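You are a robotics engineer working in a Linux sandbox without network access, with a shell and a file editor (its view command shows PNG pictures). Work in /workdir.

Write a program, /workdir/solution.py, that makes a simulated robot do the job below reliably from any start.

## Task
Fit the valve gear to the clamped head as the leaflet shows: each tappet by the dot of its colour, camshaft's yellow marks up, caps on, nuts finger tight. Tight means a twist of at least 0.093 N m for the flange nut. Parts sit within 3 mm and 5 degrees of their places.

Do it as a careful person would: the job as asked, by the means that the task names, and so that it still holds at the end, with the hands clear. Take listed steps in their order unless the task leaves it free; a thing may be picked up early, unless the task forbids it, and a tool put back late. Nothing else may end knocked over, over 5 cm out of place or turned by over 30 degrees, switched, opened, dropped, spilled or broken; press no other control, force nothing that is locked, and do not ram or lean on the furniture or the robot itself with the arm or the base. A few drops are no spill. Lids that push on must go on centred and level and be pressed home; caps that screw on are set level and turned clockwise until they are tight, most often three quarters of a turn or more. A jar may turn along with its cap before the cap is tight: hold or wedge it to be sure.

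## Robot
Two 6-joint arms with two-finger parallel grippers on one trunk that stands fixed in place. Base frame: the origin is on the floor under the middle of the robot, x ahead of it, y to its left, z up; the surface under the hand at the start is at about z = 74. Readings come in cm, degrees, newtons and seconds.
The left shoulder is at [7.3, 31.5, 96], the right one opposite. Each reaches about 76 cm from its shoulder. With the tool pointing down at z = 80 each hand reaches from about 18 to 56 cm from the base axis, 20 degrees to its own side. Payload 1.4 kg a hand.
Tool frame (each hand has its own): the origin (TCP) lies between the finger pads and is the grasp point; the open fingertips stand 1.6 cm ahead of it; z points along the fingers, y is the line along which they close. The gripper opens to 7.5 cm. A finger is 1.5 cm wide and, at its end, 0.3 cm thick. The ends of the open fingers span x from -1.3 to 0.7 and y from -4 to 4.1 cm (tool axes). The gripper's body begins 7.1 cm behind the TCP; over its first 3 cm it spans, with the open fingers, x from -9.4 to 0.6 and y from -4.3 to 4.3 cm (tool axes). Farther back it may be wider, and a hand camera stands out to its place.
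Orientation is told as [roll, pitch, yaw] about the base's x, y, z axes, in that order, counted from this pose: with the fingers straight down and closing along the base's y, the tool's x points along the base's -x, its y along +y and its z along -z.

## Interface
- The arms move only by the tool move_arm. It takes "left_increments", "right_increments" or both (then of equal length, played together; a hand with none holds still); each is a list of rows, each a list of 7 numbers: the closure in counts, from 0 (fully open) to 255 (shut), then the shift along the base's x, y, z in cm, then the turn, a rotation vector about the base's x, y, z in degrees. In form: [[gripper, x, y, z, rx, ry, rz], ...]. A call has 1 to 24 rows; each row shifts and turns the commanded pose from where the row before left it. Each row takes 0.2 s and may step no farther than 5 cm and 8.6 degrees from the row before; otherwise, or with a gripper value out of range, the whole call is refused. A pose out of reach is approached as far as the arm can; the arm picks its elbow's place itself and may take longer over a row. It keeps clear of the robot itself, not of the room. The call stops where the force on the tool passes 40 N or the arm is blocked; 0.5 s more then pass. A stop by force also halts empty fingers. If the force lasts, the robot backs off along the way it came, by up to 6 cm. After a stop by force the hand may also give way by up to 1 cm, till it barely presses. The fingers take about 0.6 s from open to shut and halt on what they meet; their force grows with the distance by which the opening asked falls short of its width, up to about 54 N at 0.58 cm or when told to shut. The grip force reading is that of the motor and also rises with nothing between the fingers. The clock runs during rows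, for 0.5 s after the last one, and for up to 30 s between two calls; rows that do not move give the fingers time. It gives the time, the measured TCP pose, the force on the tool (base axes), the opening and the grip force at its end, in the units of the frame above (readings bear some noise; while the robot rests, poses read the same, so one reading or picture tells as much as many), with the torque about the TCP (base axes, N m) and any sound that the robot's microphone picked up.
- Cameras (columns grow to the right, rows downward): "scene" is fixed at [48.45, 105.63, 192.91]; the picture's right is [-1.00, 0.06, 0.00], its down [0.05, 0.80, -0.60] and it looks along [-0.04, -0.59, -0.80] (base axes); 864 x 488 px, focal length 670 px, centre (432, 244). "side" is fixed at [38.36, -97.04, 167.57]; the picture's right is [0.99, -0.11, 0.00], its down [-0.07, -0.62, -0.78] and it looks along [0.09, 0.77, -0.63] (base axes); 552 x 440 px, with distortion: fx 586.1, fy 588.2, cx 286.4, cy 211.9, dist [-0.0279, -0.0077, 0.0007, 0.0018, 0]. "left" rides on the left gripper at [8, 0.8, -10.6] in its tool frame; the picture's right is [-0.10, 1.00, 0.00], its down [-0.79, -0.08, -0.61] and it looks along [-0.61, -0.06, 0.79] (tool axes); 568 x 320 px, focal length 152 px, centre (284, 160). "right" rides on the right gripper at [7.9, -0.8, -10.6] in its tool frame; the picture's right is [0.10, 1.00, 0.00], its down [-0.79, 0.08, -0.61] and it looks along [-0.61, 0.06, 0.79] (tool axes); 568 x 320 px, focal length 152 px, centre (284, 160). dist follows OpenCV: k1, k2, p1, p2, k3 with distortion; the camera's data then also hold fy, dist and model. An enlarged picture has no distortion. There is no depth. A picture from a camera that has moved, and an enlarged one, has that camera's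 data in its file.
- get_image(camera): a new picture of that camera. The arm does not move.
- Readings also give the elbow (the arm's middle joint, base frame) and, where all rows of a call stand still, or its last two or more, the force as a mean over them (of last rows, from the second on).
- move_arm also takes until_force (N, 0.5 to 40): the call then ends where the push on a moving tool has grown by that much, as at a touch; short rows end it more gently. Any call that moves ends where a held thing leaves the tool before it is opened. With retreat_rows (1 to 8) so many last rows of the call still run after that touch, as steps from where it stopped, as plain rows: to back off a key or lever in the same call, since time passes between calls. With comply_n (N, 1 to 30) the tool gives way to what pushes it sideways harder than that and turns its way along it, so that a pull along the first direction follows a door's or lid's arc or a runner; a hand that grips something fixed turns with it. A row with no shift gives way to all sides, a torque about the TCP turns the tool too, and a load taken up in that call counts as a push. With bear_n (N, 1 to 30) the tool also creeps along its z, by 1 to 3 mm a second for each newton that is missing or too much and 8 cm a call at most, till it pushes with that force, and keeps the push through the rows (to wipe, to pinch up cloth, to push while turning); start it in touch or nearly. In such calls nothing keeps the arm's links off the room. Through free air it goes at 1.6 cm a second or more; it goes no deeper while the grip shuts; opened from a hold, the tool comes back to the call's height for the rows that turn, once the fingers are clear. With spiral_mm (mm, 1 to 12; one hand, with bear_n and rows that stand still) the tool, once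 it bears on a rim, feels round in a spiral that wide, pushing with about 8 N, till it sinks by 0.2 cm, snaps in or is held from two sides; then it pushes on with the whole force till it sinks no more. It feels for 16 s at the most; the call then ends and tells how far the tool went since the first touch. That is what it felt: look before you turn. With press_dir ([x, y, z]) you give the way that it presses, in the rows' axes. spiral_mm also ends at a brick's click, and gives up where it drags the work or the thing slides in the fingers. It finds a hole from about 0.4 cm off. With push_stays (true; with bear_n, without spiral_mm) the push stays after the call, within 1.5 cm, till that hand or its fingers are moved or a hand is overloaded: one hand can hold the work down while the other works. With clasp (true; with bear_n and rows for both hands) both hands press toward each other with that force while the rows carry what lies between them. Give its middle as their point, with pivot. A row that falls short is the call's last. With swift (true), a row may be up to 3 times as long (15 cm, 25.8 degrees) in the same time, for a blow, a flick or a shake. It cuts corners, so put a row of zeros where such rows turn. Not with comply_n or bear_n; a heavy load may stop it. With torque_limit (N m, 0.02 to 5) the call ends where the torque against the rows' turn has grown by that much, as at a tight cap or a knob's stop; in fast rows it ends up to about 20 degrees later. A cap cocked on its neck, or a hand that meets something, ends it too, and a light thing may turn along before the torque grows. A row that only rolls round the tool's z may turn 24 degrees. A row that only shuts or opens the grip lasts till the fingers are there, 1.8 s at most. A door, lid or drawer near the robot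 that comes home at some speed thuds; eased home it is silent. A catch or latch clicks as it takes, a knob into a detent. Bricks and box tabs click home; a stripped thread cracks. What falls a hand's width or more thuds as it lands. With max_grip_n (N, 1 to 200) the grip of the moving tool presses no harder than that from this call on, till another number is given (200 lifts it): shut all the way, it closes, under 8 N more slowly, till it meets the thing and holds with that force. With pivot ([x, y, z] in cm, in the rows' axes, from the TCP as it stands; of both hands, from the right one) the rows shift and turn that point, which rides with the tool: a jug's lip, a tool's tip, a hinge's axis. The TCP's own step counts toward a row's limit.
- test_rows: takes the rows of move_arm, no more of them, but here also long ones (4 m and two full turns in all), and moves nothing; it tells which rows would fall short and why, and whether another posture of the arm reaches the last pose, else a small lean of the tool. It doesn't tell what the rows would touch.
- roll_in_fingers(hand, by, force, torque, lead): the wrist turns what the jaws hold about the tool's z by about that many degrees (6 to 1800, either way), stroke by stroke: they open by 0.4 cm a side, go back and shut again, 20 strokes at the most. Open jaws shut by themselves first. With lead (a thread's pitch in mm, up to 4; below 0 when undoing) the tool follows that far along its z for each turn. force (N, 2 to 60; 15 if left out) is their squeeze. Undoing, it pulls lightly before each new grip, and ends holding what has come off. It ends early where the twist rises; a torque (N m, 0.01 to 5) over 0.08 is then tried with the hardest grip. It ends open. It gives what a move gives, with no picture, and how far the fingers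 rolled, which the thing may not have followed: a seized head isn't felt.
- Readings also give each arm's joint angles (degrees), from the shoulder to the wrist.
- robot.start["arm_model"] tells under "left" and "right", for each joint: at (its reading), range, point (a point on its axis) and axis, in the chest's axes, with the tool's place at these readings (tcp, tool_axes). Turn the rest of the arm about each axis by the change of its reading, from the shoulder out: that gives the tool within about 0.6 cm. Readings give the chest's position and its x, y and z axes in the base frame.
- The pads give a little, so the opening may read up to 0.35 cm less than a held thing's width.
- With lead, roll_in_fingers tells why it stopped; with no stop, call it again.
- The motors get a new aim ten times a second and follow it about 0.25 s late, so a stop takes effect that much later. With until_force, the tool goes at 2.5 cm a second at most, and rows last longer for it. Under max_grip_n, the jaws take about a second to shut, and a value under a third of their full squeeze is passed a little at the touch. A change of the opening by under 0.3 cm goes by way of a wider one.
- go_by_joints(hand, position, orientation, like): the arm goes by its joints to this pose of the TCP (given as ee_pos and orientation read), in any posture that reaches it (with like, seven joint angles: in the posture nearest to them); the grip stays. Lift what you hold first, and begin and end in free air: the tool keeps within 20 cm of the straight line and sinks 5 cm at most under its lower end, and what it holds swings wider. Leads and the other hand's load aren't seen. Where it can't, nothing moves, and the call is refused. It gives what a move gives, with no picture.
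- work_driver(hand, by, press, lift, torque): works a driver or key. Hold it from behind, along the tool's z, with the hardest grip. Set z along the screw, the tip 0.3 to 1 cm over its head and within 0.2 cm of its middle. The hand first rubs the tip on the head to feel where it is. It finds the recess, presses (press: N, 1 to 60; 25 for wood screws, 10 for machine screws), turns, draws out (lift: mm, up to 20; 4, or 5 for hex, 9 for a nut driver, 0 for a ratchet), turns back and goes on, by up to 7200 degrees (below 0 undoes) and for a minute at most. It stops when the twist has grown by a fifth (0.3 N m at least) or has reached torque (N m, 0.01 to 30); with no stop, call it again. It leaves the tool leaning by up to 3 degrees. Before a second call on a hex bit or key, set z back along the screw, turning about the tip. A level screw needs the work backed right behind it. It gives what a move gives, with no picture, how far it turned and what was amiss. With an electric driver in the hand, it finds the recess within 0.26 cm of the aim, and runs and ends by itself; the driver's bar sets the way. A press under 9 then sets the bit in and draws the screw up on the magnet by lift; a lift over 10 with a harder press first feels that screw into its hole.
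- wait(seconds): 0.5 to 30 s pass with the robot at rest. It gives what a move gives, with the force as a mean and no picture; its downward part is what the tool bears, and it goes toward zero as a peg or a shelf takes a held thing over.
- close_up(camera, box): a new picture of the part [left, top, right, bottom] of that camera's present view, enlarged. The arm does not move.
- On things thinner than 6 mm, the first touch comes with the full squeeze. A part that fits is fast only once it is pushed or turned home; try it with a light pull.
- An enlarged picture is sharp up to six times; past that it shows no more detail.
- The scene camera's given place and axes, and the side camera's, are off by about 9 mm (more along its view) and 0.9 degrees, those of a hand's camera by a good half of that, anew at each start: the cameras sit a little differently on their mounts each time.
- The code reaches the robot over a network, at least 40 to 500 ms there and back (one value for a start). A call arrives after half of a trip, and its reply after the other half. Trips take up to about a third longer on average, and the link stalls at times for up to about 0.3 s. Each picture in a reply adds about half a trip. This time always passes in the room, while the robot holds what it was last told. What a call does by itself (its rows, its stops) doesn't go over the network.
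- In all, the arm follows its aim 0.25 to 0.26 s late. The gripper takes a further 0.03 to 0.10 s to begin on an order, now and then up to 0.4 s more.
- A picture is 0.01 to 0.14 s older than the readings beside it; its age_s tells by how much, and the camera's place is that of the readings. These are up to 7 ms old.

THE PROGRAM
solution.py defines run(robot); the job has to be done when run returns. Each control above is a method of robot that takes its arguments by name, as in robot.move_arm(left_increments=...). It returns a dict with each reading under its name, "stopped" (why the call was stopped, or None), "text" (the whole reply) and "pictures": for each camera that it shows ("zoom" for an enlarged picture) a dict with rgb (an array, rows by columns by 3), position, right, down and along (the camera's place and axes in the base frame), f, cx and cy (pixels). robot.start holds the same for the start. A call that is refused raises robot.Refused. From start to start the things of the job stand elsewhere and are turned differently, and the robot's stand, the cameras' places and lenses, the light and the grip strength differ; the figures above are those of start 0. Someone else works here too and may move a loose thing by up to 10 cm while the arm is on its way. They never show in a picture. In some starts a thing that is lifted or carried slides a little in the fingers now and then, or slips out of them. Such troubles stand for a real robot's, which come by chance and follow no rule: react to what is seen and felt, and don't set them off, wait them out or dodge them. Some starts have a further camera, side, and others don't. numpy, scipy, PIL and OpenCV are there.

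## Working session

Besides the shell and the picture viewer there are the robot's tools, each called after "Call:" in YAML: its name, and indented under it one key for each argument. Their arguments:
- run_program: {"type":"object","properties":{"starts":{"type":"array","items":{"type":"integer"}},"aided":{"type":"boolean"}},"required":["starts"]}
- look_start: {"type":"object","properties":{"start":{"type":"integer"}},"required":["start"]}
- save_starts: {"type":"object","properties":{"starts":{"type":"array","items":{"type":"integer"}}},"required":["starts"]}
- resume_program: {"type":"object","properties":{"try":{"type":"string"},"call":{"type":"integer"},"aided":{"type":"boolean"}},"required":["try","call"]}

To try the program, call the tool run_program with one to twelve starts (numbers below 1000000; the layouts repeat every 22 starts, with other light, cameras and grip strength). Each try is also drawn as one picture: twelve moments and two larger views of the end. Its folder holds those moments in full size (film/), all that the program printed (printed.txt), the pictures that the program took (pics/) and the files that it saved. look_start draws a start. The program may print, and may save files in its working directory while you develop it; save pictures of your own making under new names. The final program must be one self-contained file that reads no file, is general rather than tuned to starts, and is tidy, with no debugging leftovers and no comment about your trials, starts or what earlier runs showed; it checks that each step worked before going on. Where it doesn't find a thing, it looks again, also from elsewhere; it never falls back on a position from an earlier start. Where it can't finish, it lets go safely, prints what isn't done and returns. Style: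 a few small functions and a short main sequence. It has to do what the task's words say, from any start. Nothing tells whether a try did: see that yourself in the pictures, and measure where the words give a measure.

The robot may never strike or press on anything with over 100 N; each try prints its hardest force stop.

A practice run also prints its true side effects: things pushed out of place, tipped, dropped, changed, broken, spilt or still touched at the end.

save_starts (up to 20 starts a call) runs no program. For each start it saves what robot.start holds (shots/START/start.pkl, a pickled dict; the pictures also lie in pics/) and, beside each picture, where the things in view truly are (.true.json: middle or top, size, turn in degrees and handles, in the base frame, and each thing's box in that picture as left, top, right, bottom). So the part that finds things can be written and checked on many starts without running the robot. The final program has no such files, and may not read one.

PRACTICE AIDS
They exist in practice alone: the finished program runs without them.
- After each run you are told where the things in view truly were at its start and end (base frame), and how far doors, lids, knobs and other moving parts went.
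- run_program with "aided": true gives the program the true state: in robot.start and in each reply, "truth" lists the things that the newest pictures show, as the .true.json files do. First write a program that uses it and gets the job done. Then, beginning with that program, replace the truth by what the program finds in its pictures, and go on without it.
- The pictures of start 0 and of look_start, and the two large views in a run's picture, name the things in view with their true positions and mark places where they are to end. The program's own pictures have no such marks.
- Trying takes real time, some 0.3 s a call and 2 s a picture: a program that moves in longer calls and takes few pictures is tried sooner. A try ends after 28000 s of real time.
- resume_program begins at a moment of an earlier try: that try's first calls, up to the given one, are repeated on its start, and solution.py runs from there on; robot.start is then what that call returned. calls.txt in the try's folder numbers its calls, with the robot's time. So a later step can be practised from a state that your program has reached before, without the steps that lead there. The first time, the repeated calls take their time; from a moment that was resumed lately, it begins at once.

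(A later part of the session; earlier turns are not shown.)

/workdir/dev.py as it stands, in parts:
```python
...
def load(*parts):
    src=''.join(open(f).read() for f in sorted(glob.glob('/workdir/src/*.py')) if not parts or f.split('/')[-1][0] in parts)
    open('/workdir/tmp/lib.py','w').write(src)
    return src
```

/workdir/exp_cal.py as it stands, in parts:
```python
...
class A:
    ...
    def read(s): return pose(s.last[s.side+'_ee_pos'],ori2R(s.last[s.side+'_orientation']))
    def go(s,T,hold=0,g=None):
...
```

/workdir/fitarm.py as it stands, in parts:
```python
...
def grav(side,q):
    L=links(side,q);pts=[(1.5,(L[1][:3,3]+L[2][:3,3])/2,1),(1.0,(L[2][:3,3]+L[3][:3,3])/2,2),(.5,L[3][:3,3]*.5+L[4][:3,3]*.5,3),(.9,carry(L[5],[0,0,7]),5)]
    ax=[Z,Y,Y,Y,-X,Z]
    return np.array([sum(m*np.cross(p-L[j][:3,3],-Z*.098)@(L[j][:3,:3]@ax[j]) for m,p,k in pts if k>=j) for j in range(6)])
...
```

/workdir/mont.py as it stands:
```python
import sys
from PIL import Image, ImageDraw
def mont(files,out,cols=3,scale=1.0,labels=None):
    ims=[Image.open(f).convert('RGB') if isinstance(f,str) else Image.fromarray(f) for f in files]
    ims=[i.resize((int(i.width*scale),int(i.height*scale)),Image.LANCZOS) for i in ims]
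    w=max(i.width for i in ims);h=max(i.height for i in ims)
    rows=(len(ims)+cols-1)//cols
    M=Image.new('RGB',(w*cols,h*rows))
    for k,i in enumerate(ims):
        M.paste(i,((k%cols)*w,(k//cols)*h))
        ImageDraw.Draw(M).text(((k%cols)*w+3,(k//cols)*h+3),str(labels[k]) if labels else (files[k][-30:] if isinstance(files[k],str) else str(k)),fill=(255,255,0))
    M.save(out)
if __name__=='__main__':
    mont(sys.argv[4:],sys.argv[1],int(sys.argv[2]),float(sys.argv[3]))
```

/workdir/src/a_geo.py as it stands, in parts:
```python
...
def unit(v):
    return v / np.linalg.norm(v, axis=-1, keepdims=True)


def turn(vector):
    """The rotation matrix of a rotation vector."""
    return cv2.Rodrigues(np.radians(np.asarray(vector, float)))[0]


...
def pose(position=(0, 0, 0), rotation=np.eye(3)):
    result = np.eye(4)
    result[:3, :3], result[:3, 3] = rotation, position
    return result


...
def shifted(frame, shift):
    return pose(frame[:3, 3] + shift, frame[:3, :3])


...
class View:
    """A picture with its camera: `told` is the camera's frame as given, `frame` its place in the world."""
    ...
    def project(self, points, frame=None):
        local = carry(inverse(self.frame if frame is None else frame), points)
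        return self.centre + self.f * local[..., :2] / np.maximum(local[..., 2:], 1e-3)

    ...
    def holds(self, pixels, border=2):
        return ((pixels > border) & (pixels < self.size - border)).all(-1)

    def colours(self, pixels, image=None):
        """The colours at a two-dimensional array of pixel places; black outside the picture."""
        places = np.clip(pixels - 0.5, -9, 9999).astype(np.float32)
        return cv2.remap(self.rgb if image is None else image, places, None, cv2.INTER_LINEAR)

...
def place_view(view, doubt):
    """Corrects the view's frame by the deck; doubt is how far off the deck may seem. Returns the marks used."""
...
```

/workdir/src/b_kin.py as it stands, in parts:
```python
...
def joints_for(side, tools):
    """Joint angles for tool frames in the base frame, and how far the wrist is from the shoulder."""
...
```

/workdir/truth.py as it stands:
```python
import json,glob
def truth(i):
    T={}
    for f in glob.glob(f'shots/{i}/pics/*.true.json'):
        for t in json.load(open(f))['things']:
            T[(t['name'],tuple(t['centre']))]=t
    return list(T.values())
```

View /workdir/tmp/m1.png

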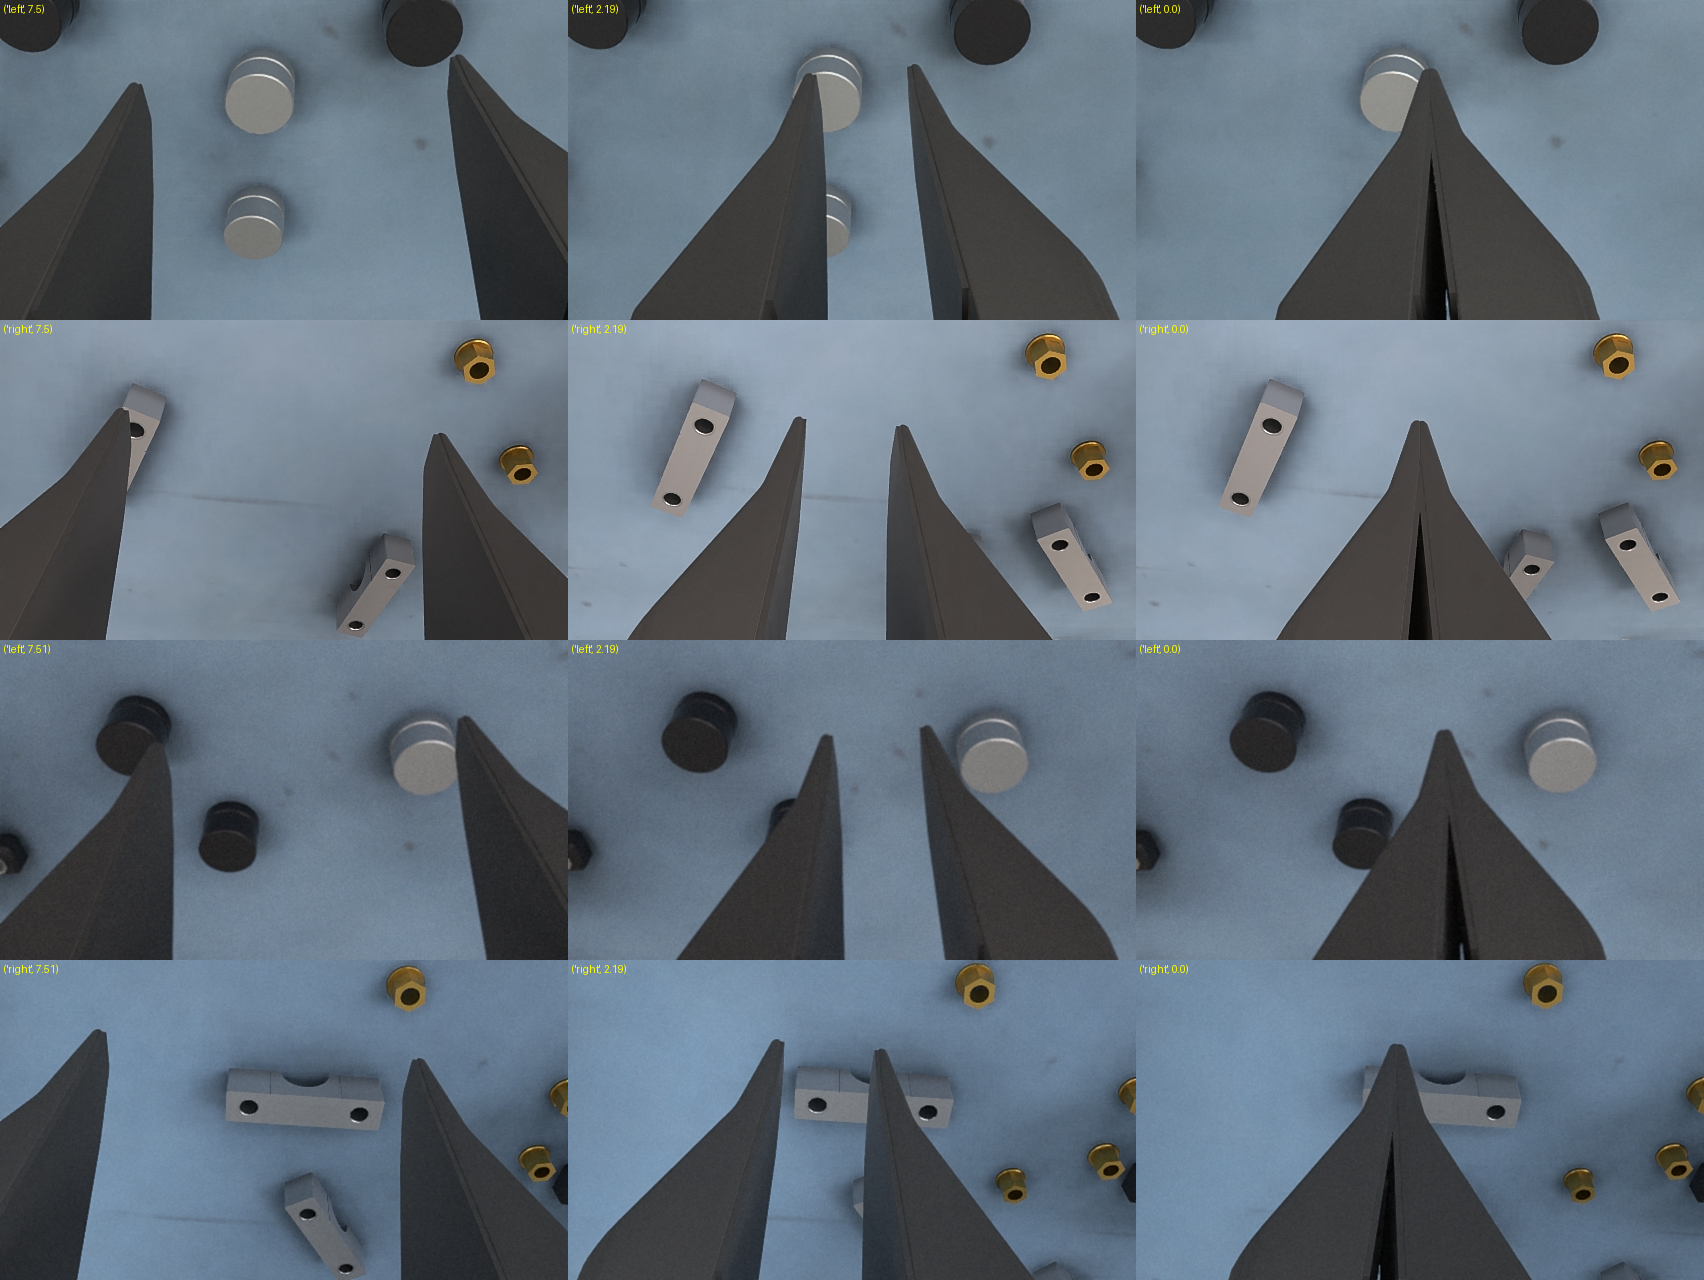

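```bash
cd /workdir; cat > fitfinger.py <<'E'
from tmp.lib import *
import pickle
from mont import mont
np.set_printoptions(precision=3,suppress=True,linewidth=200)
MOUNT={'left':pose([7.97,0.8,-10.64],turn([-28.47,-31.42,91.77])),'right':pose([7.97,-0.82,-10.67],turn([-30.58,-27.78,81.08]))}
data=[]
for st in (9,12,6):
  H,D,Fi=pickle.load(open(f'runs/008_start{st}/D.pkl','rb'))
  for k,side in enumerate(('left','right')):
    data.append([(side,w,View(p)) for s,w,p in Fi if s==side])
def outline(g,w):
    xf,t0,z1,t1,z2,t2,xb,xe,ye,xs=g
    P=[];T=[]
    for s in(-1,1):
        m=np.array([1,s,1]);o=np.array([0,s*w/2,0])
        segs=[((xf,t0,1.6),(xf,t1,z1),6),((xf,t1,z1),(xf,t2,z2),8),((xf,0.02,1.6+xs),(xf,t0-.05,1.6+xs),2)]
        if w>3.5: segs+=[((xe,ye,-2),(xb,0,1.6),8)]
        for i,(a,b,n) in enumerate(segs):
            a,b=np.array(a)*m+o,np.array(b)*m+o
            for u in np.linspace(.15,.85,n): P.append(a+u*(b-a));T.append(unit(b-a)*s)
    return np.array(P),np.array(T)
def pn(v,F,P,T):
    u=v.project(P,F);t=unit(v.project(P+.01*T,F)-u);return u,np.c_[t[:,1],-t[:,0]]
for d in data:
  for s,w,v in d:
    v.L=cv2.GaussianBlur(np.log(v.rgb.max(-1)+20),(0,0),1);B=cv2.GaussianBlur(v.L,(0,0),3);v.G=np.dstack([cv2.Sobel(B,-1,1,0),cv2.Sobel(B,-1,0,1)])
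g=np.array([.6,.2,-.5,.65,-3.5,1.9,-.55,-4.2,.1,0]);steps=[]
for d in data:
    best=(-9,)
    for sh in itertools.product(np.arange(-1.2,1.21,.15),repeat=3):
        F=pose(sh)@MOUNT[d[0][0]];sc=0
        for s,w,v in (d[0],d[3]):
            u,n=pn(v,F,*outline(g,w)) if not hasattr(v,'o') else pn(v,F,*v.o);v.o=getattr(v,'o',None) or outline(g,w)
            sc+=(v.colours(u[None],v.G)[0]*n).sum()
        best=max(best,(sc,sh))
    print(best);steps.append(np.r_[best[1],0,0,0])
steps=np.array(steps)
for reach in (12,8,5,3,3):
    obs=[]
    for i,d in enumerate(data):
      for s,w,v in d[:5]:
        F=pose(steps[i,:3],turn(steps[i,3:]))@MOUNT[s];u,n=pn(v,F,*outline(g,w));S=np.arange(-reach,reach+.1,.25)
        pr=v.colours(u[:,None]+S[None,:,None]*n[:,None],cv2.GaussianBlur(v.rgb.max(-1),(0,0),1));gr=cv2.GaussianBlur(np.gradient(pr,axis=1),(7,1),2);k=gr.argmax(1)
        ok=(gr.max(1)>1)&v.holds(u,reach)&(k>0)&(k<len(S)-1);obs.append((i,s,w,v,u+S[k,None]*n,n,ok))
    def res(x):
        st=x[10:].reshape(-1,6);r=[]
        for i,s,w,v,e,n,ok in obs:
            F=pose(st[i,:3],turn(st[i,3:]))@MOUNT[s];r.append(((v.project(outline(x[:10],w)[0],F)-e)*n).sum(1)[ok])
        return np.r_[np.concatenate(r),(st/[.4,.4,.4,.3,.3,.3]).ravel(),(x[0]-.6)*100,(x[4]+3.5)*100,x[9]*10]
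    S=least_squares(res,np.r_[g,steps.ravel()],loss='cauchy',f_scale=.7,max_nfev=10);g=S.x[:10];steps=S.x[10:].reshape(-1,6)
    print(g,np.median(abs(S.fun)))
print(steps)
ims=[]
for i,s,w,v,e,n,ok in obs[0:30:7]+obs[3:4]:
    im=v.rgb.astype(np.uint8).copy();F=pose(steps[i,:3],turn(steps[i,3:]))@MOUNT[s]
    for u in v.project(outline(g,w)[0],F): cv2.circle(im,tuple(((u-.5)*16).astype(int).tolist()),16,(255,0,0),-1,16,4)
    ims.append(im)
mont(ims,'tmp/m1.png',3,1.1)
E
python3 fitfinger.py
```

```text
(np.float64(40.834023942188566), (np.float64(-0.15000000000000058), np.float64(-0.3000000000000005), np.float64(-0.4500000000000004)))
(np.float64(36.44663472327686), (np.float64(0.599999999999999), np.float64(-6.661338147750939e-16), np.float64(-0.15000000000000058)))
(np.float64(34.751200429943324), (np.float64(0.599999999999999), np.float64(-0.6000000000000003), np.float64(-0.6000000000000003)))
(np.float64(35.767582942387705), (np.float64(0.29999999999999916), np.float64(0.599999999999999), np.float64(-0.3000000000000005)))
(np.float64(38.98042056278139), (np.float64(0.14999999999999925), np.float64(-0.3000000000000005), np.float64(0.29999999999999916)))
(np.float64(40.048086291355894), (np.float64(0.599999999999999), np.float64(-6.661338147750939e-16), np.float64(-6.661338147750939e-16)))
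[ 0.605  0.336 -0.91   0.781 -3.52   1.867 -0.907 -4.155  0.158  0.226] 0.30682937295173107
[ 0.6    0.343 -0.769  0.762 -3.5    1.905 -1.07  -3.971  0.131  0.313] 0.17130868578731961
[ 0.6    0.407 -0.425  0.764 -3.5    2.044 -1.287 -4.306  0.154  0.671] 0.21302684546483341
[ 0.6    0.435 -0.258  0.764 -3.5    2.116 -1.432 -4.473  0.176  0.8  ] 0.19243283974570463
[ 0.6    0.441 -0.237  0.765 -3.5    2.123 -1.45  -4.48   0.177  0.835] 0.20830875003708663
[[-0.113 -0.312  0.166  0.032  0.261 -0.038]
 [ 0.574  0.054  0.515 -0.183  0.013  0.341]
 [ 0.674 -0.616 -0.107 -0.025  0.379  0.201]
 [ 0.303  0.627  0.298  0.03  -0.201 -0.254]
 [ 0.226 -0.279  0.868  0.237  0.376 -0.184]
 [ 0.571  0.042  0.819  0.018  0.35  -0.04 ]]
```

View /workdir/tmp/m1.png

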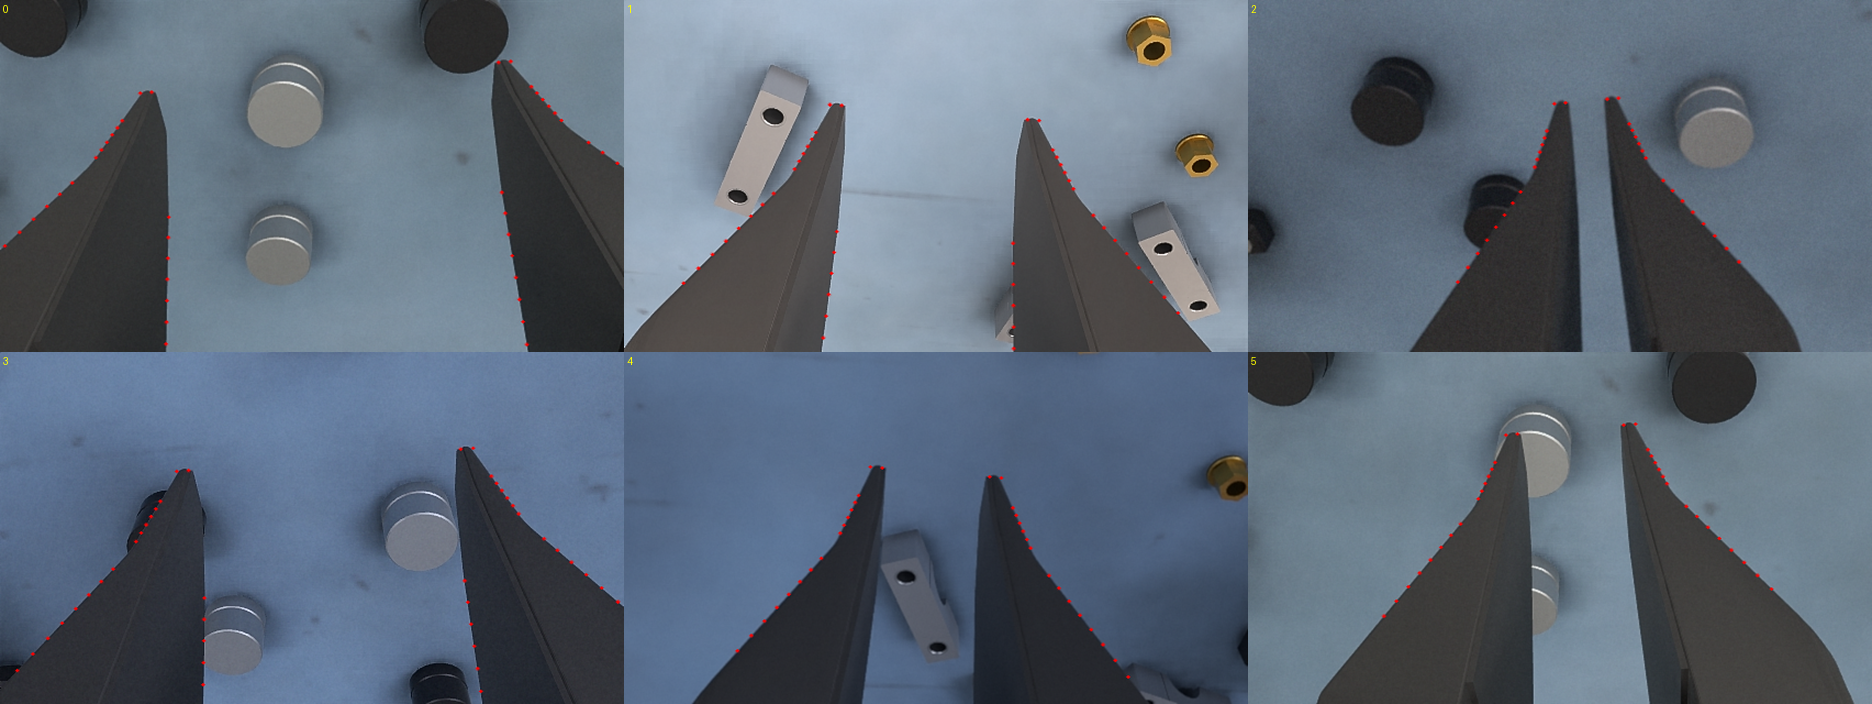

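```bash
cd /workdir; sed -i 's/x\[9\]\*10\]/x[9]*1e4]/; s/((xf,0.02,1.6+xs),(xf,t0-.05,1.6+xs),2)/((xf,0.05,1.6+xs),(xf,.15,1.6+xs),2)/' fitfinger.py; python3 fitfinger.py | tail -8; python3 -c "
from geo import *
from mont import mont
D=pickle.load(open('runs/007_start12/D.pkl','rb'))
ims=[d['pic']['rgb'][94:394,232:632] for d in D[12:16]]
H,D,Fi=pickle.load(open(f'runs/008_start9/D.pkl','rb'))
ims+=[cv2.resize(Fi[0][2]['rgb'][40:145,190:330],(400,300),interpolation=2),cv2.resize(Fi[11][2]['rgb'][0:105,410:550],(400,300),interpolation=2),cv2.resize(Fi[11][2]['rgb'][50:200,30:230],(400,300),interpolation=2),cv2.resize(Fi[11][2]['rgb'][170:320,368:568],(400,300),interpolation=2)]
mont(ims,'tmp/m1.png',4)"
```

```text
[ 0.6    0.287 -1.101  0.763 -3.5    1.764 -0.809 -3.681  0.108  0.   ] 0.22941504838940213
[ 0.6    0.287 -1.101  0.763 -3.5    1.763 -0.806 -3.686  0.108  0.   ] 0.23914559142838718
[[-0.117 -0.312 -0.698  0.022  0.19  -0.047]
 [ 0.571  0.054 -0.35  -0.177 -0.051  0.348]
 [ 0.672 -0.616 -0.966 -0.029  0.381  0.19 ]
 [ 0.297  0.627 -0.557  0.034 -0.203 -0.224]
 [ 0.224 -0.28  -0.002  0.241  0.263 -0.2  ]
 [ 0.569  0.043 -0.042  0.008  0.358 -0.025]]
```

View /workdir/tmp/m1.png

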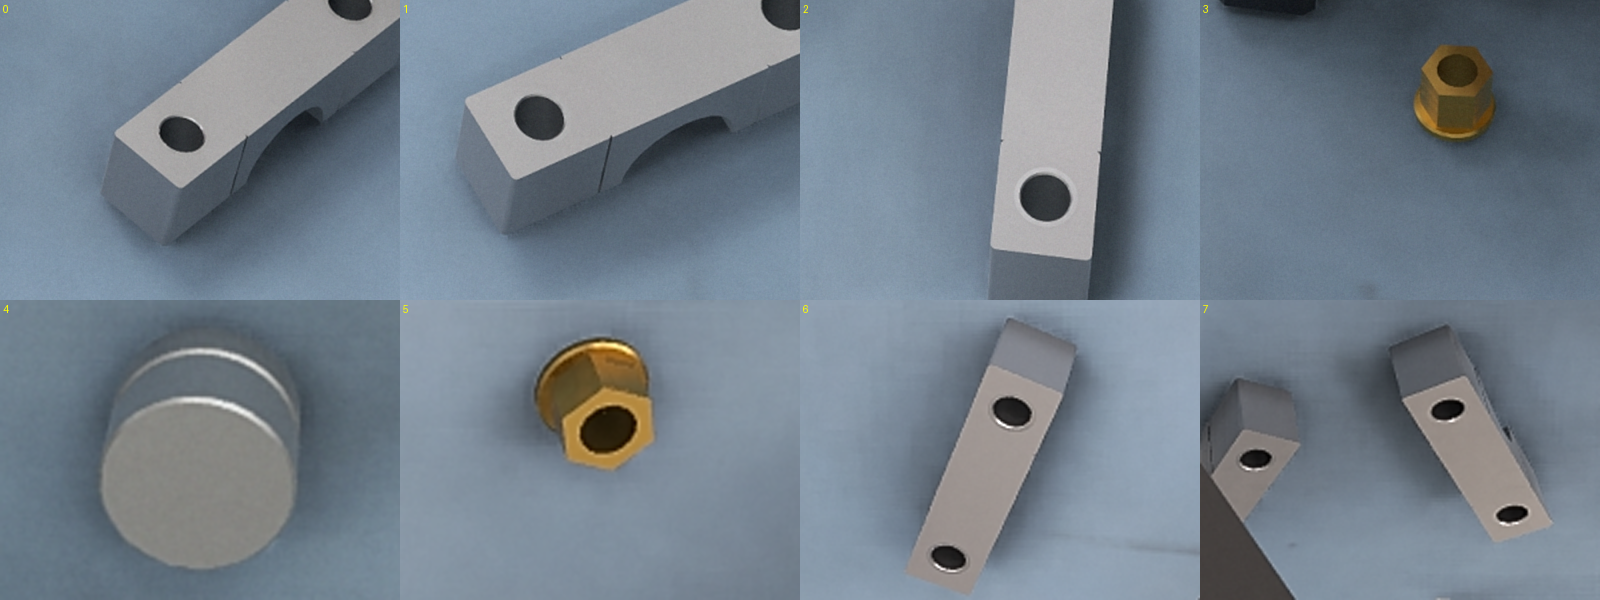

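```bash
cd /workdir; cat > lag.py <<'E'
from tmp.lib import *
import pickle
np.set_printoptions(precision=2,suppress=True,linewidth=200)
exec(open('fitarm.py').read().split('for st in')[0])
for st in (9,12,6):
  H,D,Fi=pickle.load(open(f'runs/008_start{st}/D.pkl','rb'))
  for side in('left','right'):
    d=[e for e in D if e['side']==side]
    Qc=np.array([joints_for(side,e['cmd'])[0] for e in d]);Qr=np.array([joints_for(side,e['read'])[0] for e in d]);S=np.sign(Qc-[e['q0'] for e in d]);G=np.array([grav(side,q) for q in Qr])
    out=[]
    for j in range(6):
        A=np.c_[np.ones(len(d)),S[:,j],G[:,j]];y=(Qc-Qr)[:,j];c=np.linalg.lstsq(A,y,rcond=1e-3)[0];out.append(f'{c} {np.std(y-A@c):.2f}')
    print(st,side,' | '.join(out))
E
python3 lag.py
```

```text
9 left [0.01 0.12 0.  ] 0.18 | [-0.24  0.3   0.03] 0.34 | [ 3.74  0.33 -0.81] 0.55 | [-0.05  0.23  0.94] 0.37 | [-0.05  0.19 -0.26] 0.16 | [-0.02  0.28 -0.  ] 0.24
9 right [-0.02  0.05  0.  ] 0.22 | [ 0.19  0.21 -0.01] 0.26 | [-0.01 -0.   -0.04] 0.39 | [0.06 0.17 0.  ] 0.38 | [ 0.05  0.18 -0.24] 0.17 | [-0.05  0.19  0.  ] 0.26
12 left [0.02 0.15 0.  ] 0.10 | [-0.14  0.29  0.01] 0.20 | [-0.8   0.22  0.19] 0.32 | [ 0.04  0.17 -0.25] 0.27 | [-0.02  0.26  0.1 ] 0.14 | [-0.04  0.24 -0.  ] 0.13
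12 right [-0.04  0.13  0.  ] 0.09 | [-0.21  0.25  0.04] 0.25 | [ 0.46  0.19 -0.12] 0.42 | [0.04 0.15 0.05] 0.26 | [-0.02  0.22  0.59] 0.12 | [-0.09  0.26  0.  ] 0.12
6 left [0.04 0.11 0.  ] 0.13 | [-0.96  0.34  0.1 ] 0.35 | [-1.84  0.28  0.34] 0.64 | [0.14 0.27 0.23] 0.42 | [0.03 0.19 0.2 ] 0.18 | [0.01 0.18 0.  ] 0.18
6 right [0.02 0.07 0.  ] 0.14 | [ 0.25  0.27 -0.02] 0.19 | [-0.33  0.2  -0.01] 0.34 | [0.15 0.1  0.11] 0.24 | [-0.01  0.23 -0.25] 0.15 | [-0.05  0.25  0.  ] 0.15
```

```bash
cd /workdir; python3 - <<'E'
s=open('exp_cal.py').read().split('def run')[0]
open('exp_base.py','w').write(s)
open('solution.py','w').write(s+'''
def run(robot):
    np.set_printoptions(precision=2,suppress=True,linewidth=200)
    rng=np.random.default_rng(0)
    a=A(robot,'right')
    def step(d,hold=0,**kw):
        a.last=robot.move_arm(right_increments=[[0,*map(float,d),0,0,0]]+[[0]*7]*hold,**kw);a.cmd=shifted(a.cmd,d)
    for k in range(4):
        T=pose([rng.uniform(35,50),rng.uniform(-40,-25),89],turn(Z*rng.uniform(-60,60))@turn(-Y*rng.uniform(5,30))@DOWN)
        if not ok('right',T): continue
        a.go(shifted(T,[0,0,6]));a.go(T)
        out=[]
        for i in range(6):
            e=T[:3,3]-a.read()[:3,3];out.append(e*10);step(e*(1 if k%2 else .7))
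        print('integral',*np.round(out,1))
        out=[]
        for i in range(6):
            step([0,0,-.25]);out.append((a.cmd[:3,3]-a.read()[:3,3])*10)
        print('descend lag',*np.round(out,1))
        out=[]
        for i in range(3):
            a.last=robot.wait(seconds=1);out.append((a.cmd[:3,3]-a.read()[:3,3])*10)
        print('wait lag',*np.round(out,1))
        out=[]
        for i in range(4):
            e=T[:3,3]-a.read()[:3,3];out.append(e*10)
            rows=[[0,*map(float,e+[0,0,1.5]),0,0,0],[0]*7,[0,0,0,-.8,0,0,0],[0,0,0,-.4,0,0,0],[0,0,0,-.2,0,0,0],[0,0,0,-.1,0,0,0]]
            a.last=robot.move_arm(right_increments=rows);a.cmd=shifted(a.cmd,e)
        print('ilc',*np.round(out[1:]+[(T[:3,3]-a.read()[:3,3])*10],1))
''')
E
```

```text
(no output)
```

Call:
run_program:
  starts: [19]

```text
start 19: the program ran to its end; ended at 110 s after 84 calls; force stops 0; side effects: none; picture: runs/009_start19/film.png
truly, at the start (base frame, cm): camshaft middle [31.5, 19.3, 77.9], turned -90.0 degrees; silver tappet middle [30.5, 45.3, 75.3], turned -130.0 degrees; black tappet middle [30.5, 60.5, 75.3], turned -76.0 degrees; black tappet middle [49.4, 48.6, 75.3], turned 98.0 degrees; silver tappet middle [56.0, 45.7, 75.3], turned -120.0 degrees; silver tappet middle [47.6, 55.3, 75.3], turned -178.0 degrees; black tappet middle [37.7, 43.6, 75.3], turned -116.0 degrees; black tappet middle [66.1, 54.6, 75.3], turned 11.0 degrees; silver tappet middle [62.4, 41.4, 75.3], turned -161.0 degrees; camshaft cap middle [55.9, -7.0, 75.0], turned -95.0 degrees; camshaft cap middle [63.9, -12.8, 75.0], turned 155.0 degrees; camshaft cap middle [53.6, -18.2, 75.0], turned 39.0 degrees; flange nut middle [37.7, -8.9, 74.7], turned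 44.0 degrees; flange nut middle [36.1, -2.0, 74.7], turned 6.0 degrees; flange nut middle [28.6, -11.8, 74.7], turned -77.0 degrees; flange nut middle [40.2, -2.7, 74.7], turned -44.0 degrees
truly, at the end (base frame, cm): camshaft middle [31.5, 19.3, 77.9], turned -90.0 degrees; silver tappet middle [30.5, 45.3, 75.3], turned -130.0 degrees; black tappet middle [30.5, 60.5, 75.3], turned -76.0 degrees; black tappet middle [49.4, 48.6, 75.3], turned 98.0 degrees; silver tappet middle [56.0, 45.7, 75.3], turned -120.0 degrees; silver tappet middle [47.6, 55.3, 75.3], turned -178.0 degrees; black tappet middle [37.7, 43.6, 75.3], turned -116.0 degrees; black tappet middle [66.1, 54.6, 75.3], turned 11.0 degrees; silver tappet middle [62.4, 41.4, 75.3], turned -161.0 degrees; camshaft cap middle [55.9, -7.0, 75.0], turned -95.0 degrees; camshaft cap middle [63.9, -12.8, 75.0], turned 155.0 degrees; camshaft cap middle [53.6, -18.2, 75.0], turned 39.0 degrees; flange nut middle [37.7, -8.9, 74.7], turned 44.0 degrees; flange nut middle [36.1, -2.0, 74.7], turned 6.0 degrees; flange nut middle [28.6, -11.8, 74.7], turned -77.0 degrees; flange nut middle [40.2, -2.7, 74.7], turned -44.0 degrees
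integral [-0.3  0.8 -2.5] [ 0.5  0.1 -0.4] [ 0.3 -0.1  0.2] [ 0.3 -0.   0.2] [ 0.3 -0.3  0.1] [ 0.2 -0.2  0.1]
descend lag [-1.   0.2 -3.3] [ 0.1  0.2 -2.3] [-0.4  0.5 -2.6] [-0.9  0.1 -3.3] [-0.5  1.1 -2.8] [-0.4  0.7 -2.4]
wait lag [-0.4  0.6 -2.5] [-0.4  0.5 -2.5] [-0.4  0.5 -2.4]
ilc [-0.3 -0.1  0.6] [ 0.6 -0.7  0.8] [-0.2 -0.4 -1. ] [-0.1  0.1  0.6]
integral [-0.   1.2 -2.8] [ 0.1 -0.1  0.2] [ 0.2 -0.1  0.2] [ 0.2 -0.1  0.2] [0.2 1.1 1.3] [-0.3 -0.5  0.7]
descend lag [-0.4  1.3 -1.8] [-0.9  0.9 -2.7] [-0.8  0.7 -2.5] [-0.8  1.  -2.7] [-0.8  1.  -2.8] [-1.1  1.1 -3. ]
wait lag [-1.3  1.1 -3.1] [-1.3  1.  -3. ] [-1.2  1.  -3. ]
ilc [ 1.  -0.3  0. ] [-0.5 -0.3 -0.2] [ 0.3 -1.1  0.6] [0.5 0.3 0.2]
integral [-1.1  0.2 -1.1] [-0.7 -0.  -0.6] [0.6 0.2 1. ] [0.7 0.3 1.1] [0.4 0.1 0.5] [0.4 0.1 0.5]
descend lag [-0.4  0.2 -1.4] [-0.8  1.5 -2.9] [-0.3  0.2 -2.2] [-0.9 -0.2 -2.9] [ 0.4 -0.1 -2.7] [-0.4 -0.1 -2.6]
wait lag [-0.4 -0.1 -2.6] [-0.3 -0.1 -2.5] [-0.3 -0.1 -2.5]
ilc [ 0.4 -0.3  1.1] [-1.1 -0.6 -1.4] [1.  0.4 2.1] [-0.6 -0.  -2.1]
integral [-1.6  0.4 -3. ] [ 0.8 -2.   2.1] [1.8 0.4 2.4] [-1.9 -0.1 -3.3] [-0.4  0.9 -0.3] [0.9 0.4 1.6]
descend lag [-0.4  0.8 -1.3] [ 0.1  0.8 -2. ] [ 0.4  1.3 -1.7] [-0.4  0.7 -2.7] [-0.1  0.9 -3. ] [-0.2  0.8 -3.3]
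wait lag [-0.1  0.8 -3.3] [-0.1  0.8 -3.2] [-0.1  0.8 -3.1]
ilc [0.4 0.2 2.1] [ 0.  -0.8 -0.7] [-0.5  0.8 -0.5] [0.  0.1 0.7]
```

```bash
cd /workdir; cat > feas.py <<'E'
from tmp.lib import *
from truth import truth
def hand_points(w):
    P=[]
    for z,xb,t in ((1.6,-.65,.29),(.9,-1.4,.41),(.2,-2.1,.53),(-.5,-2.8,.66),(-1.1,-3.4,.76),(-1.8,-4.1,1.05),(-2.4,-4.8,1.3),(-3.5,-6.8,1.8),(-4.6,-9.4,2.8),(-7,-9.4,2.8)):
        for x in np.linspace(xb,.6,int((.6-xb)/.9)+2):
            for y in (w/2,w/2+t): P+=[(x,y,z),(x,-y,z)]
    P+=list(itertools.product(np.linspace(-9.4,.6,6),np.linspace(-4.5,4.5,5),(-6,-10)))
    P+=list(itertools.product((7.3,8.9,10.5),(-2,0,2),(-10.7,-12.3,-13.9)))
    return np.array(P)
def boxes(stage):
    B=[((0,0,-5),(200,200,5)),((0,0,4.05),(7.5,21,4.05)),((6.6,0,8.1),(.5,20,.5)),((-6.6,0,8.1),(.5,20,.5)),((0,-22.2,6),(2.3,1,6.2)),((-17,0,2),(2.9,12,2.5))]
    for y in PEDESTALS:
        top=11 if stage<2 else 13
        B+=[((s*2.5,y,top/2),(1.3,.9,top/2)) for s in(-1,1)]+[((0,y,4.9),(1.3,.9,4.9))]
        if stage<2: B+=[((s*2.6,y,7),(.4,.4,6.95)) for s in(-1,1)]
    if stage==0: B+=[((-17,-.7,3.9),(2.1,22.6,2.1))]
    else: B+=[((0,-.7,11),(1.2,22.6,1.2)),((0,21.2,11),(2.1,.7,2.1))]+[((0,y,11),(2.1,.7,2.1)) for y in BORES]
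    return B
def clear(T,P,B):
    Q=np.einsum('nij,pj->npi',T[:,:3,:3],P)+T[:,None,:3,3];c=np.full(len(T),9.)
    for m,h in B:
        d=np.abs(Q-m)-h;c=np.minimum(c,(np.linalg.norm(np.maximum(d,0),axis=-1)+np.minimum(d.max(-1),0)).min(1))
    return c
LO=np.array([-100,-40,25,-84,-70,-112]);HI=np.array([100,110,165,84,70,112])
def frames(tip,psis,th):
    R=np.array([turn(Z*p)@turn(-Y*th)@DOWN for p in psis]);T=np.tile(np.eye(4),(len(R),1,1));T[:,:3,:3]=R;T[:,:3,3]=tip-1.6*R[:,:,2];return T
def feas(side,H,tip,psis,th,w,B,up=3,m=.15,span=50.8):
    T=frames(np.array(tip),psis,th);ok=np.ones(len(T),bool)
    for dz in(0,up):
        q,s=joints_for(side,pose(H+[0,0,dz])@T);ok&=(s<span)&(q>LO).all(1)&(q<HI).all(1)
    if ok.any(): ok[ok]=clear(T[ok],hand_points(w),B)>m
    return ok
TH=[0,5,-5,10,-10,15,-15,20,-20,25,30,35,40,45,50]
if __name__=='__main__':
  for st in range(22):
    t=truth(st);cs=[e for e in t if e['name']=='camshaft'][0]['centre']
    H={4:[53.5,10,74],14:[48.5,5,74],16:[48.5,5,74]}.get(st,[cs[0]+17,cs[1]+.7,74]);H=np.array(H)
    def best(tip,psis,w,B,**k):
        o=''
        for side in('left','right'):
            o+=next((f'{side[0]}{th}' for th in TH if feas(side,H,tip,psis,th,w,B,**k).any()),'')
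        return o or 'XX'
    P=np.arange(-180,180,7.5)
    print(st,H[:2],'bores',*[best([0,y,8.75],P,3.6,boxes(0)) for y in BORES],'| caps',*[best([0,y,12.2],[0,180],2.4,boxes(1)[:1],up=3.5) for y in (-19.5,0,19.5)],
      '| nuts',*[next((f'{sd[0]}{th}' for th in TH for sd in('left','right') if np.convolve(feas(sd,H,[x,y,13.8],P,th,2.2,boxes(2),up=1.5),np.ones(9)).max()>8.5),'XX') for y in(-19.5,0,19.5) for x in(-2.6,2.6)])
    def others(e): return boxes(0)+[(np.array(o['centre'])-H,np.array([1.5,1.5,1.3])) for o in t if o is not e and 'tappet' in o['name']]
    print('     tap',*[best(np.array(e['centre'])-H+[0,0,.5],P,4.2,others(e)) for e in t if 'tappet' in e['name']],'| cap',*[best(np.array(e['centre'])-H+[0,0,.2],[e['yaw']+90,e['yaw']-90],2.8,boxes(0)) for e in t if 'cap' in e['name']],'| nut',*[best(np.array(e['centre'])-H+[0,0,.1],e['yaw']+np.arange(0,360,60),2.3,boxes(1)) for e in t if 'nut' in e['name']])
E
time python3 feas.py
```

```text
0 [53.5 15. ] bores l25r-20 l-15r30 l-5r35 l15r45 l0 l0 l0 l0 | caps l40r25 l15 l10 | nuts r20 r30 l5 l20 l0 l15
     tap l0 l0 l0 l0 l25 l0 l35 XX | cap XX r10 r30 | nut l0r0 l40r0 l20r0 l35r0
1 [43.5  0. ] bores l30r0 l25r0 l-5r0 l10r0 l0r10 l0r-5 l0r25 l0r30 | caps r0 l10r10 l0 | nuts r0 r0 l5 l15 l0 l0
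     tap l0r30 l0 l0 l0 l0 l0r50 l0 l0 | cap r0 XX r0 | nut l30r0 r0 l50r0 r0
2 [38.5  0. ] bores l25r0 l-10r0 l0r0 l0r0 l0r0 l0r0 l0r-10 l0r25 | caps r0 l0r0 l0 | nuts r0 r0 l0 l5 l0 l0
     tap l0r35 l0r40 l0 l0r50 l0 l0r25 l0 l0 | cap r0 r5 r0 | nut l30r0 r0 l45r0 r0
3 [ 43.5 -25. ] bores r0 r0 r0 r0 l45r0 l35r0 l25r0 l20r0 | caps r0 r0 l20r5 | nuts r0 r0 r0 r0 r0 r5
     tap l0r0 l0r0 l0r0 l0r0 l0r-15 l0r0 l0r-20 r15 | cap XX r20 XX | nut r5 r0 r0 r0
4 [53.5 10. ] bores l30r-10 l25r-15 l-15r30 r40 l0 l0r50 l0 l0 | caps l50r20 l20r50 l10 | nuts r15 r25 l15 l25 l0 l15
     tap l0 l0 l0 l0 l0 l0 l0 l25 | cap r30 r10 r0 | nut l-20r0 l50r0 l50r0 r0
5 [43.5  5. ] bores l25r0 l-5r0 l0r0 l0r0 l0r20 l0r25 l0r35 l0r40 | caps l45r0 l5r20 l0 | nuts r0 r0 l0 l5 l0 l0
     tap l0r40 l0 l0 l0 l0 l0r45 l35 l0 | cap r0 r0 r20 | nut l0r0 l40r0 l35r-10 l45r0
6 [53.5  0. ] bores l45r0 l40r0 l35r-5 r-15 l-15 l-5r35 l0r40 l0r45 | caps r10 l30r30 l10 | nuts r5 r20 l25 l35 l5 l20
     tap l0r40 l0 l-5 l0 l0 l0 l-20 l30 | cap r40 r35 r10 | nut l15r0 l50r0 r0 r0
7 [53.5  5. ] bores l40r0 l35r-5 l25r-20 r35 l-5 l0r40 l0r50 l0 | caps r15 l25r40 l10 | nuts r10 r20 l20 l30 l0 l15
     tap l0 l0 XX l0 l0 l0 l45 l25 | cap r20 XX r0 | nut l30r0 l35r0 r0 r0
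8 [48.5  0. ] bores l40r0 l30r0 l25r0 r0 l0 l0r25 l0r30 l0r40 | caps r5 l20r20 l5 | nuts r0 r5 l15 l25 l0 l5
     tap l0r35 l0 l0 l0 l0 l0 l0 l0 | cap XX r35 r0 | nut l35r0 l40r0 r0 r0
9 [43.5  0. ] bores l30r0 l25r0 l-5r0 l10r0 l0r10 l0r-5 l0r25 l0r30 | caps r0 l10r10 l0 | nuts r0 r0 l5 l15 l0 l0
     tap l-10r30 l0 l0 l0 l0 l0r40 l0 l0 | cap r10 r15 r5 | nut r0 r0 l45r0 l35r0
10 [58.5  0. ] bores r-15 l50r-20 l40r30 r40 l40 l30r40 l-20r50 l-15 | caps r25 l40r40 l25 | nuts r15 r30 l35 l45 l15 l30
     tap l0r0 l0 l0 l0 l0 l0r50 l40 l45 | cap XX XX r15 | nut r0 l50r0 r-10 r0
11 [ 48.5 -20. ] bores r0 r0 r0 r0 l45r0 l35r0 l25r0 l20r0 | caps r0 r0 l20r20 | nuts r0 r5 r0 r5 l15 l25
     tap l0r0 l0r0 l0r20 l0 l0r25 l0r0 l0r40 l25r45 | cap XX r25 r25 | nut r0 r-10 r0 r0
12 [48.5  0. ] bores l40r0 l30r0 l25r0 r0 l0 l0r25 l0r30 l0r40 | caps r5 l20r20 l5 | nuts r0 r5 l15 l25 l0 l5
     tap l0 l0r40 l0 l0 l0 l0r40 l0 l35 | cap r35 r15 r0 | nut r-10 l45r0 r0 r0
13 [48.5 10. ] bores l25r0 l-10r0 l0r-15 l0r35 l0 l0r40 l0r50 l0 | caps l40r10 l10r40 l0 | nuts r0 r15 l0 l15 l0 l0
     tap l0 l0 l0 l0 l0 l0 l0 l30 | cap r20 r0 r0 | nut l25r0 l15r0 l35r0 l35r0
14 [48.5  5. ] bores l30r0 l25r0 l-10r0 l15r-15 l0 l0r30 l0r40 l0r45 | caps l50r5 l15r30 l0 | nuts r0 r10 l5 l20 l0 l0
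     tap l0r50 l0 l0 l0 l0 l25r30 l-5 l0 | cap r0 XX XX | nut l20r0 XX l45r0 l25r0
15 [53.5  5. ] bores l40r0 l35r-5 l25r-20 r35 l-5 l0r40 l0r50 l0 | caps r15 l25r40 l10 | nuts r10 r20 l20 l30 l0 l15
     tap l0 l0 XX l0 l0 l0 l0 l30 | cap r45 r40 r10 | nut l0r0 r40 l35r0 r0
16 [48.5  5. ] bores l30r0 l25r0 l-10r0 l15r-15 l0 l0r30 l0r40 l0r45 | caps l50r5 l15r30 l0 | nuts r0 r10 l5 l20 l0 l0
     tap l0 l0 l0 l0r50 l-20 l0 l-10 l-15 | cap XX XX r20 | nut l-5r0 r-5 l50r0 r0
17 [43.5 10. ] bores l-5r0 l0r0 l0r0 l0r-10 l0 l0r35 l0r40 l0r50 | caps l30r0 l0r30 l0 | nuts r0 r0 l0 l0 l0 l0
     tap l0 l0 l0 l0 l0 l0 l-10 l0 | cap r20 r0 r0 | nut l0r10 r-10 l15r-5 l40r0
18 [ 48.5 -20. ] bores r0 r0 r0 r0 l45r0 l35r0 l25r0 l20r0 | caps r0 r0 l20r20 | nuts r0 r5 r0 r5 l15 l25
     tap l25r25 l0r0 l0r-10 l0r0 l0r50 l0r-5 XX l20r40 | cap XX r0 r25 | nut r-5 r0 r0 r0
19 [48.5 20. ] bores l0r20 l0r25 l0r35 l0r45 l0 l0 l0 l0 | caps l20r20 l0 l0 | nuts l15 l25 l0 l5 l0 l5
     tap l0 l0 l0 l0 l0 l0 l40 l25 | cap r20 r40 l50r0 | nut l0r0 l0r0 l0r0 l0r40
20 [43.5  5. ] bores l25r0 l-5r0 l0r0 l0r0 l0r20 l0r25 l0r35 l0r40 | caps l45r0 l5r20 l0 | nuts r0 r0 l0 l5 l0 l0
     tap l0r50 l0 l0 l0 l0 l0 l25 l0 | cap r0 r0 r0 | nut XX l-10r30 l25r0 l40r0
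21 [53.5 15. ] bores l25r-20 l-15r30 l-5r35 l15r45 l0 l0 l0 l0 | caps l40r25 l15 l10 | nuts r20 r30 l5 l20 l0 l15
     tap l0 l0 l0 l0 l0 l20 l30 l0 | cap XX XX r40 | nut l-10r-10 r0 l35r0 r-10
real	0m25.287s
user	0m23.389s
sys	0m1.129s
```

```bash
cd /workdir; python3 -c "
from geo import *
from mont import mont
V=pickle.load(open('tmp/V.pkl','rb'))
D=pickle.load(open('runs/006_start9/D.pkl','rb'))
print([(i,d['tag'],d['cam']) for i,d in enumerate(D) if i>30 and 'full' in d['tag']])
" ; cat exp_base.py > solution.py; cat >> solution.py <<'E'
def run(robot):
    H=np.array([43.5,0,74]);D=[]
    arms={s:A(robot,s) for s in('left','right')}
    for s,a in arms.items(): a.go(pose([24,52 if s=='left' else -52,100],DOWN))
    def shot(s,T,targets,z):
        a=arms[s];a.go(T,2);v=View(robot.get_image(camera=s)['pictures'][s]);v.frame=pose(-H)@v.told
        def cu(P,z):
            c=v.project(P);w,h=568/z,320/z;x0=np.clip(c[0]-w/2,0,568-w);y0=np.clip(c[1]-h/2,0,320-h)
            return robot.close_up(camera=s,box=[float(x0),float(y0),float(x0+w),float(y0+h)])['pictures']['zoom']
        u=View(cu([-2,np.clip(T[1,3],-8,8),8],2));u.frame=v.frame;m=place_view(u,4);v.frame=u.frame;print(None if m is None else len(m[0]))
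        for P in targets: D.append((u.frame,cu(P,z)))
    for s,sg in(('left',1),('right',-1)):
        shot(s,pose([34,sg*12,93],DOWN),[[-17,sg*5,4],[-17,sg*17,4]],2.5)
        shot(s,pose([28,sg*12,92],turn(-Y*10)@DOWN),[[-17,sg*5,4],[-17,sg*17,4]],2.5)
        shot(s,pose([27,sg*22,84],turn(-Z*sg*90)@turn(-Y*25)@DOWN),[[-17,sg*17,4]],3)
        arms[s].go(pose([27,sg*22,96],DOWN))
        arms[s].go(pose([24,52*sg,100],DOWN))
    pickle.dump(D,open('D.pkl','wb'))
E
```

```text
[(32, 'head_full', 'right'), (36, 'head_full', 'left'), (40, 'head_full', 'left'), (44, 'head_full', 'left'), (48, 'head_full', 'left'), (52, 'head_full', 'left'), (56, 'head_full', 'left'), (60, 'head_full', 'left')]
```

Call:
run_program:
  starts: [31]

```text
start 31: the program ran to its end; ended at 60 s after 34 calls; force stops 0; side effects: none; picture: runs/010_start31/film.png
truly, at the start (base frame, cm): camshaft middle [26.5, -0.7, 77.9], turned -90.0 degrees; silver tappet middle [32.2, 21.1, 75.3], turned 8.0 degrees; black tappet middle [26.1, 43.0, 75.3], turned -89.0 degrees; black tappet middle [40.4, 29.9, 75.3], turned 174.0 degrees; silver tappet middle [37.1, 35.5, 75.3], turned 13.0 degrees; silver tappet middle [45.8, 38.9, 75.3], turned -103.0 degrees; black tappet middle [28.9, 29.2, 75.3], turned -115.0 degrees; black tappet middle [43.3, 46.2, 75.3], turned -38.0 degrees; silver tappet middle [53.6, 37.2, 75.3], turned 123.0 degrees; camshaft cap middle [56.8, -28.5, 75.0], turned -52.0 degrees; camshaft cap middle [60.0, -35.6, 75.0], turned -103.0 degrees; camshaft cap middle [51.1, -50.3, 75.0], turned 68.0 degrees; flange nut middle [44.1, -33.9, 74.7], turned -158.0 degrees; flange nut middle [49.7, -29.9, 74.7], turned 163.0 degrees; flange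 nut middle [21.8, -35.6, 74.7], turned -85.0 degrees; flange nut middle [28.1, -28.6, 74.7], turned 43.0 degrees
truly, at the end (base frame, cm): camshaft middle [26.5, -0.7, 77.9], turned -90.0 degrees; silver tappet middle [32.2, 21.1, 75.3], turned 8.0 degrees; black tappet middle [26.1, 43.0, 75.3], turned -89.0 degrees; black tappet middle [40.4, 29.9, 75.3], turned 174.0 degrees; silver tappet middle [37.1, 35.5, 75.3], turned 13.0 degrees; silver tappet middle [45.8, 38.9, 75.3], turned -103.0 degrees; black tappet middle [28.9, 29.2, 75.3], turned -115.0 degrees; black tappet middle [43.3, 46.2, 75.3], turned -38.0 degrees; silver tappet middle [53.6, 37.2, 75.3], turned 123.0 degrees; camshaft cap middle [56.8, -28.5, 75.0], turned -52.0 degrees; camshaft cap middle [60.0, -35.6, 75.0], turned -103.0 degrees; camshaft cap middle [51.1, -50.3, 75.0], turned 68.0 degrees; flange nut middle [44.1, -33.9, 74.7], turned -158.0 degrees; flange nut middle [49.7, -29.9, 74.7], turned 163.0 degrees; flange nut middle [21.8, -35.6, 74.7], turned -85.0 degrees; flange nut middle [28.1, -28.6, 74.7], turned 43.0 degrees
9
10
None
13
None
None
```

```bash
cd /workdir; python3 -c "
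from geo import *
from mont import mont
D=pickle.load(open('runs/010_start31/D.pkl','rb'))
mont([d[1]['rgb'] for d in D],'tmp/m1.png',3,1.1)
"
```

```text
(no output)
```

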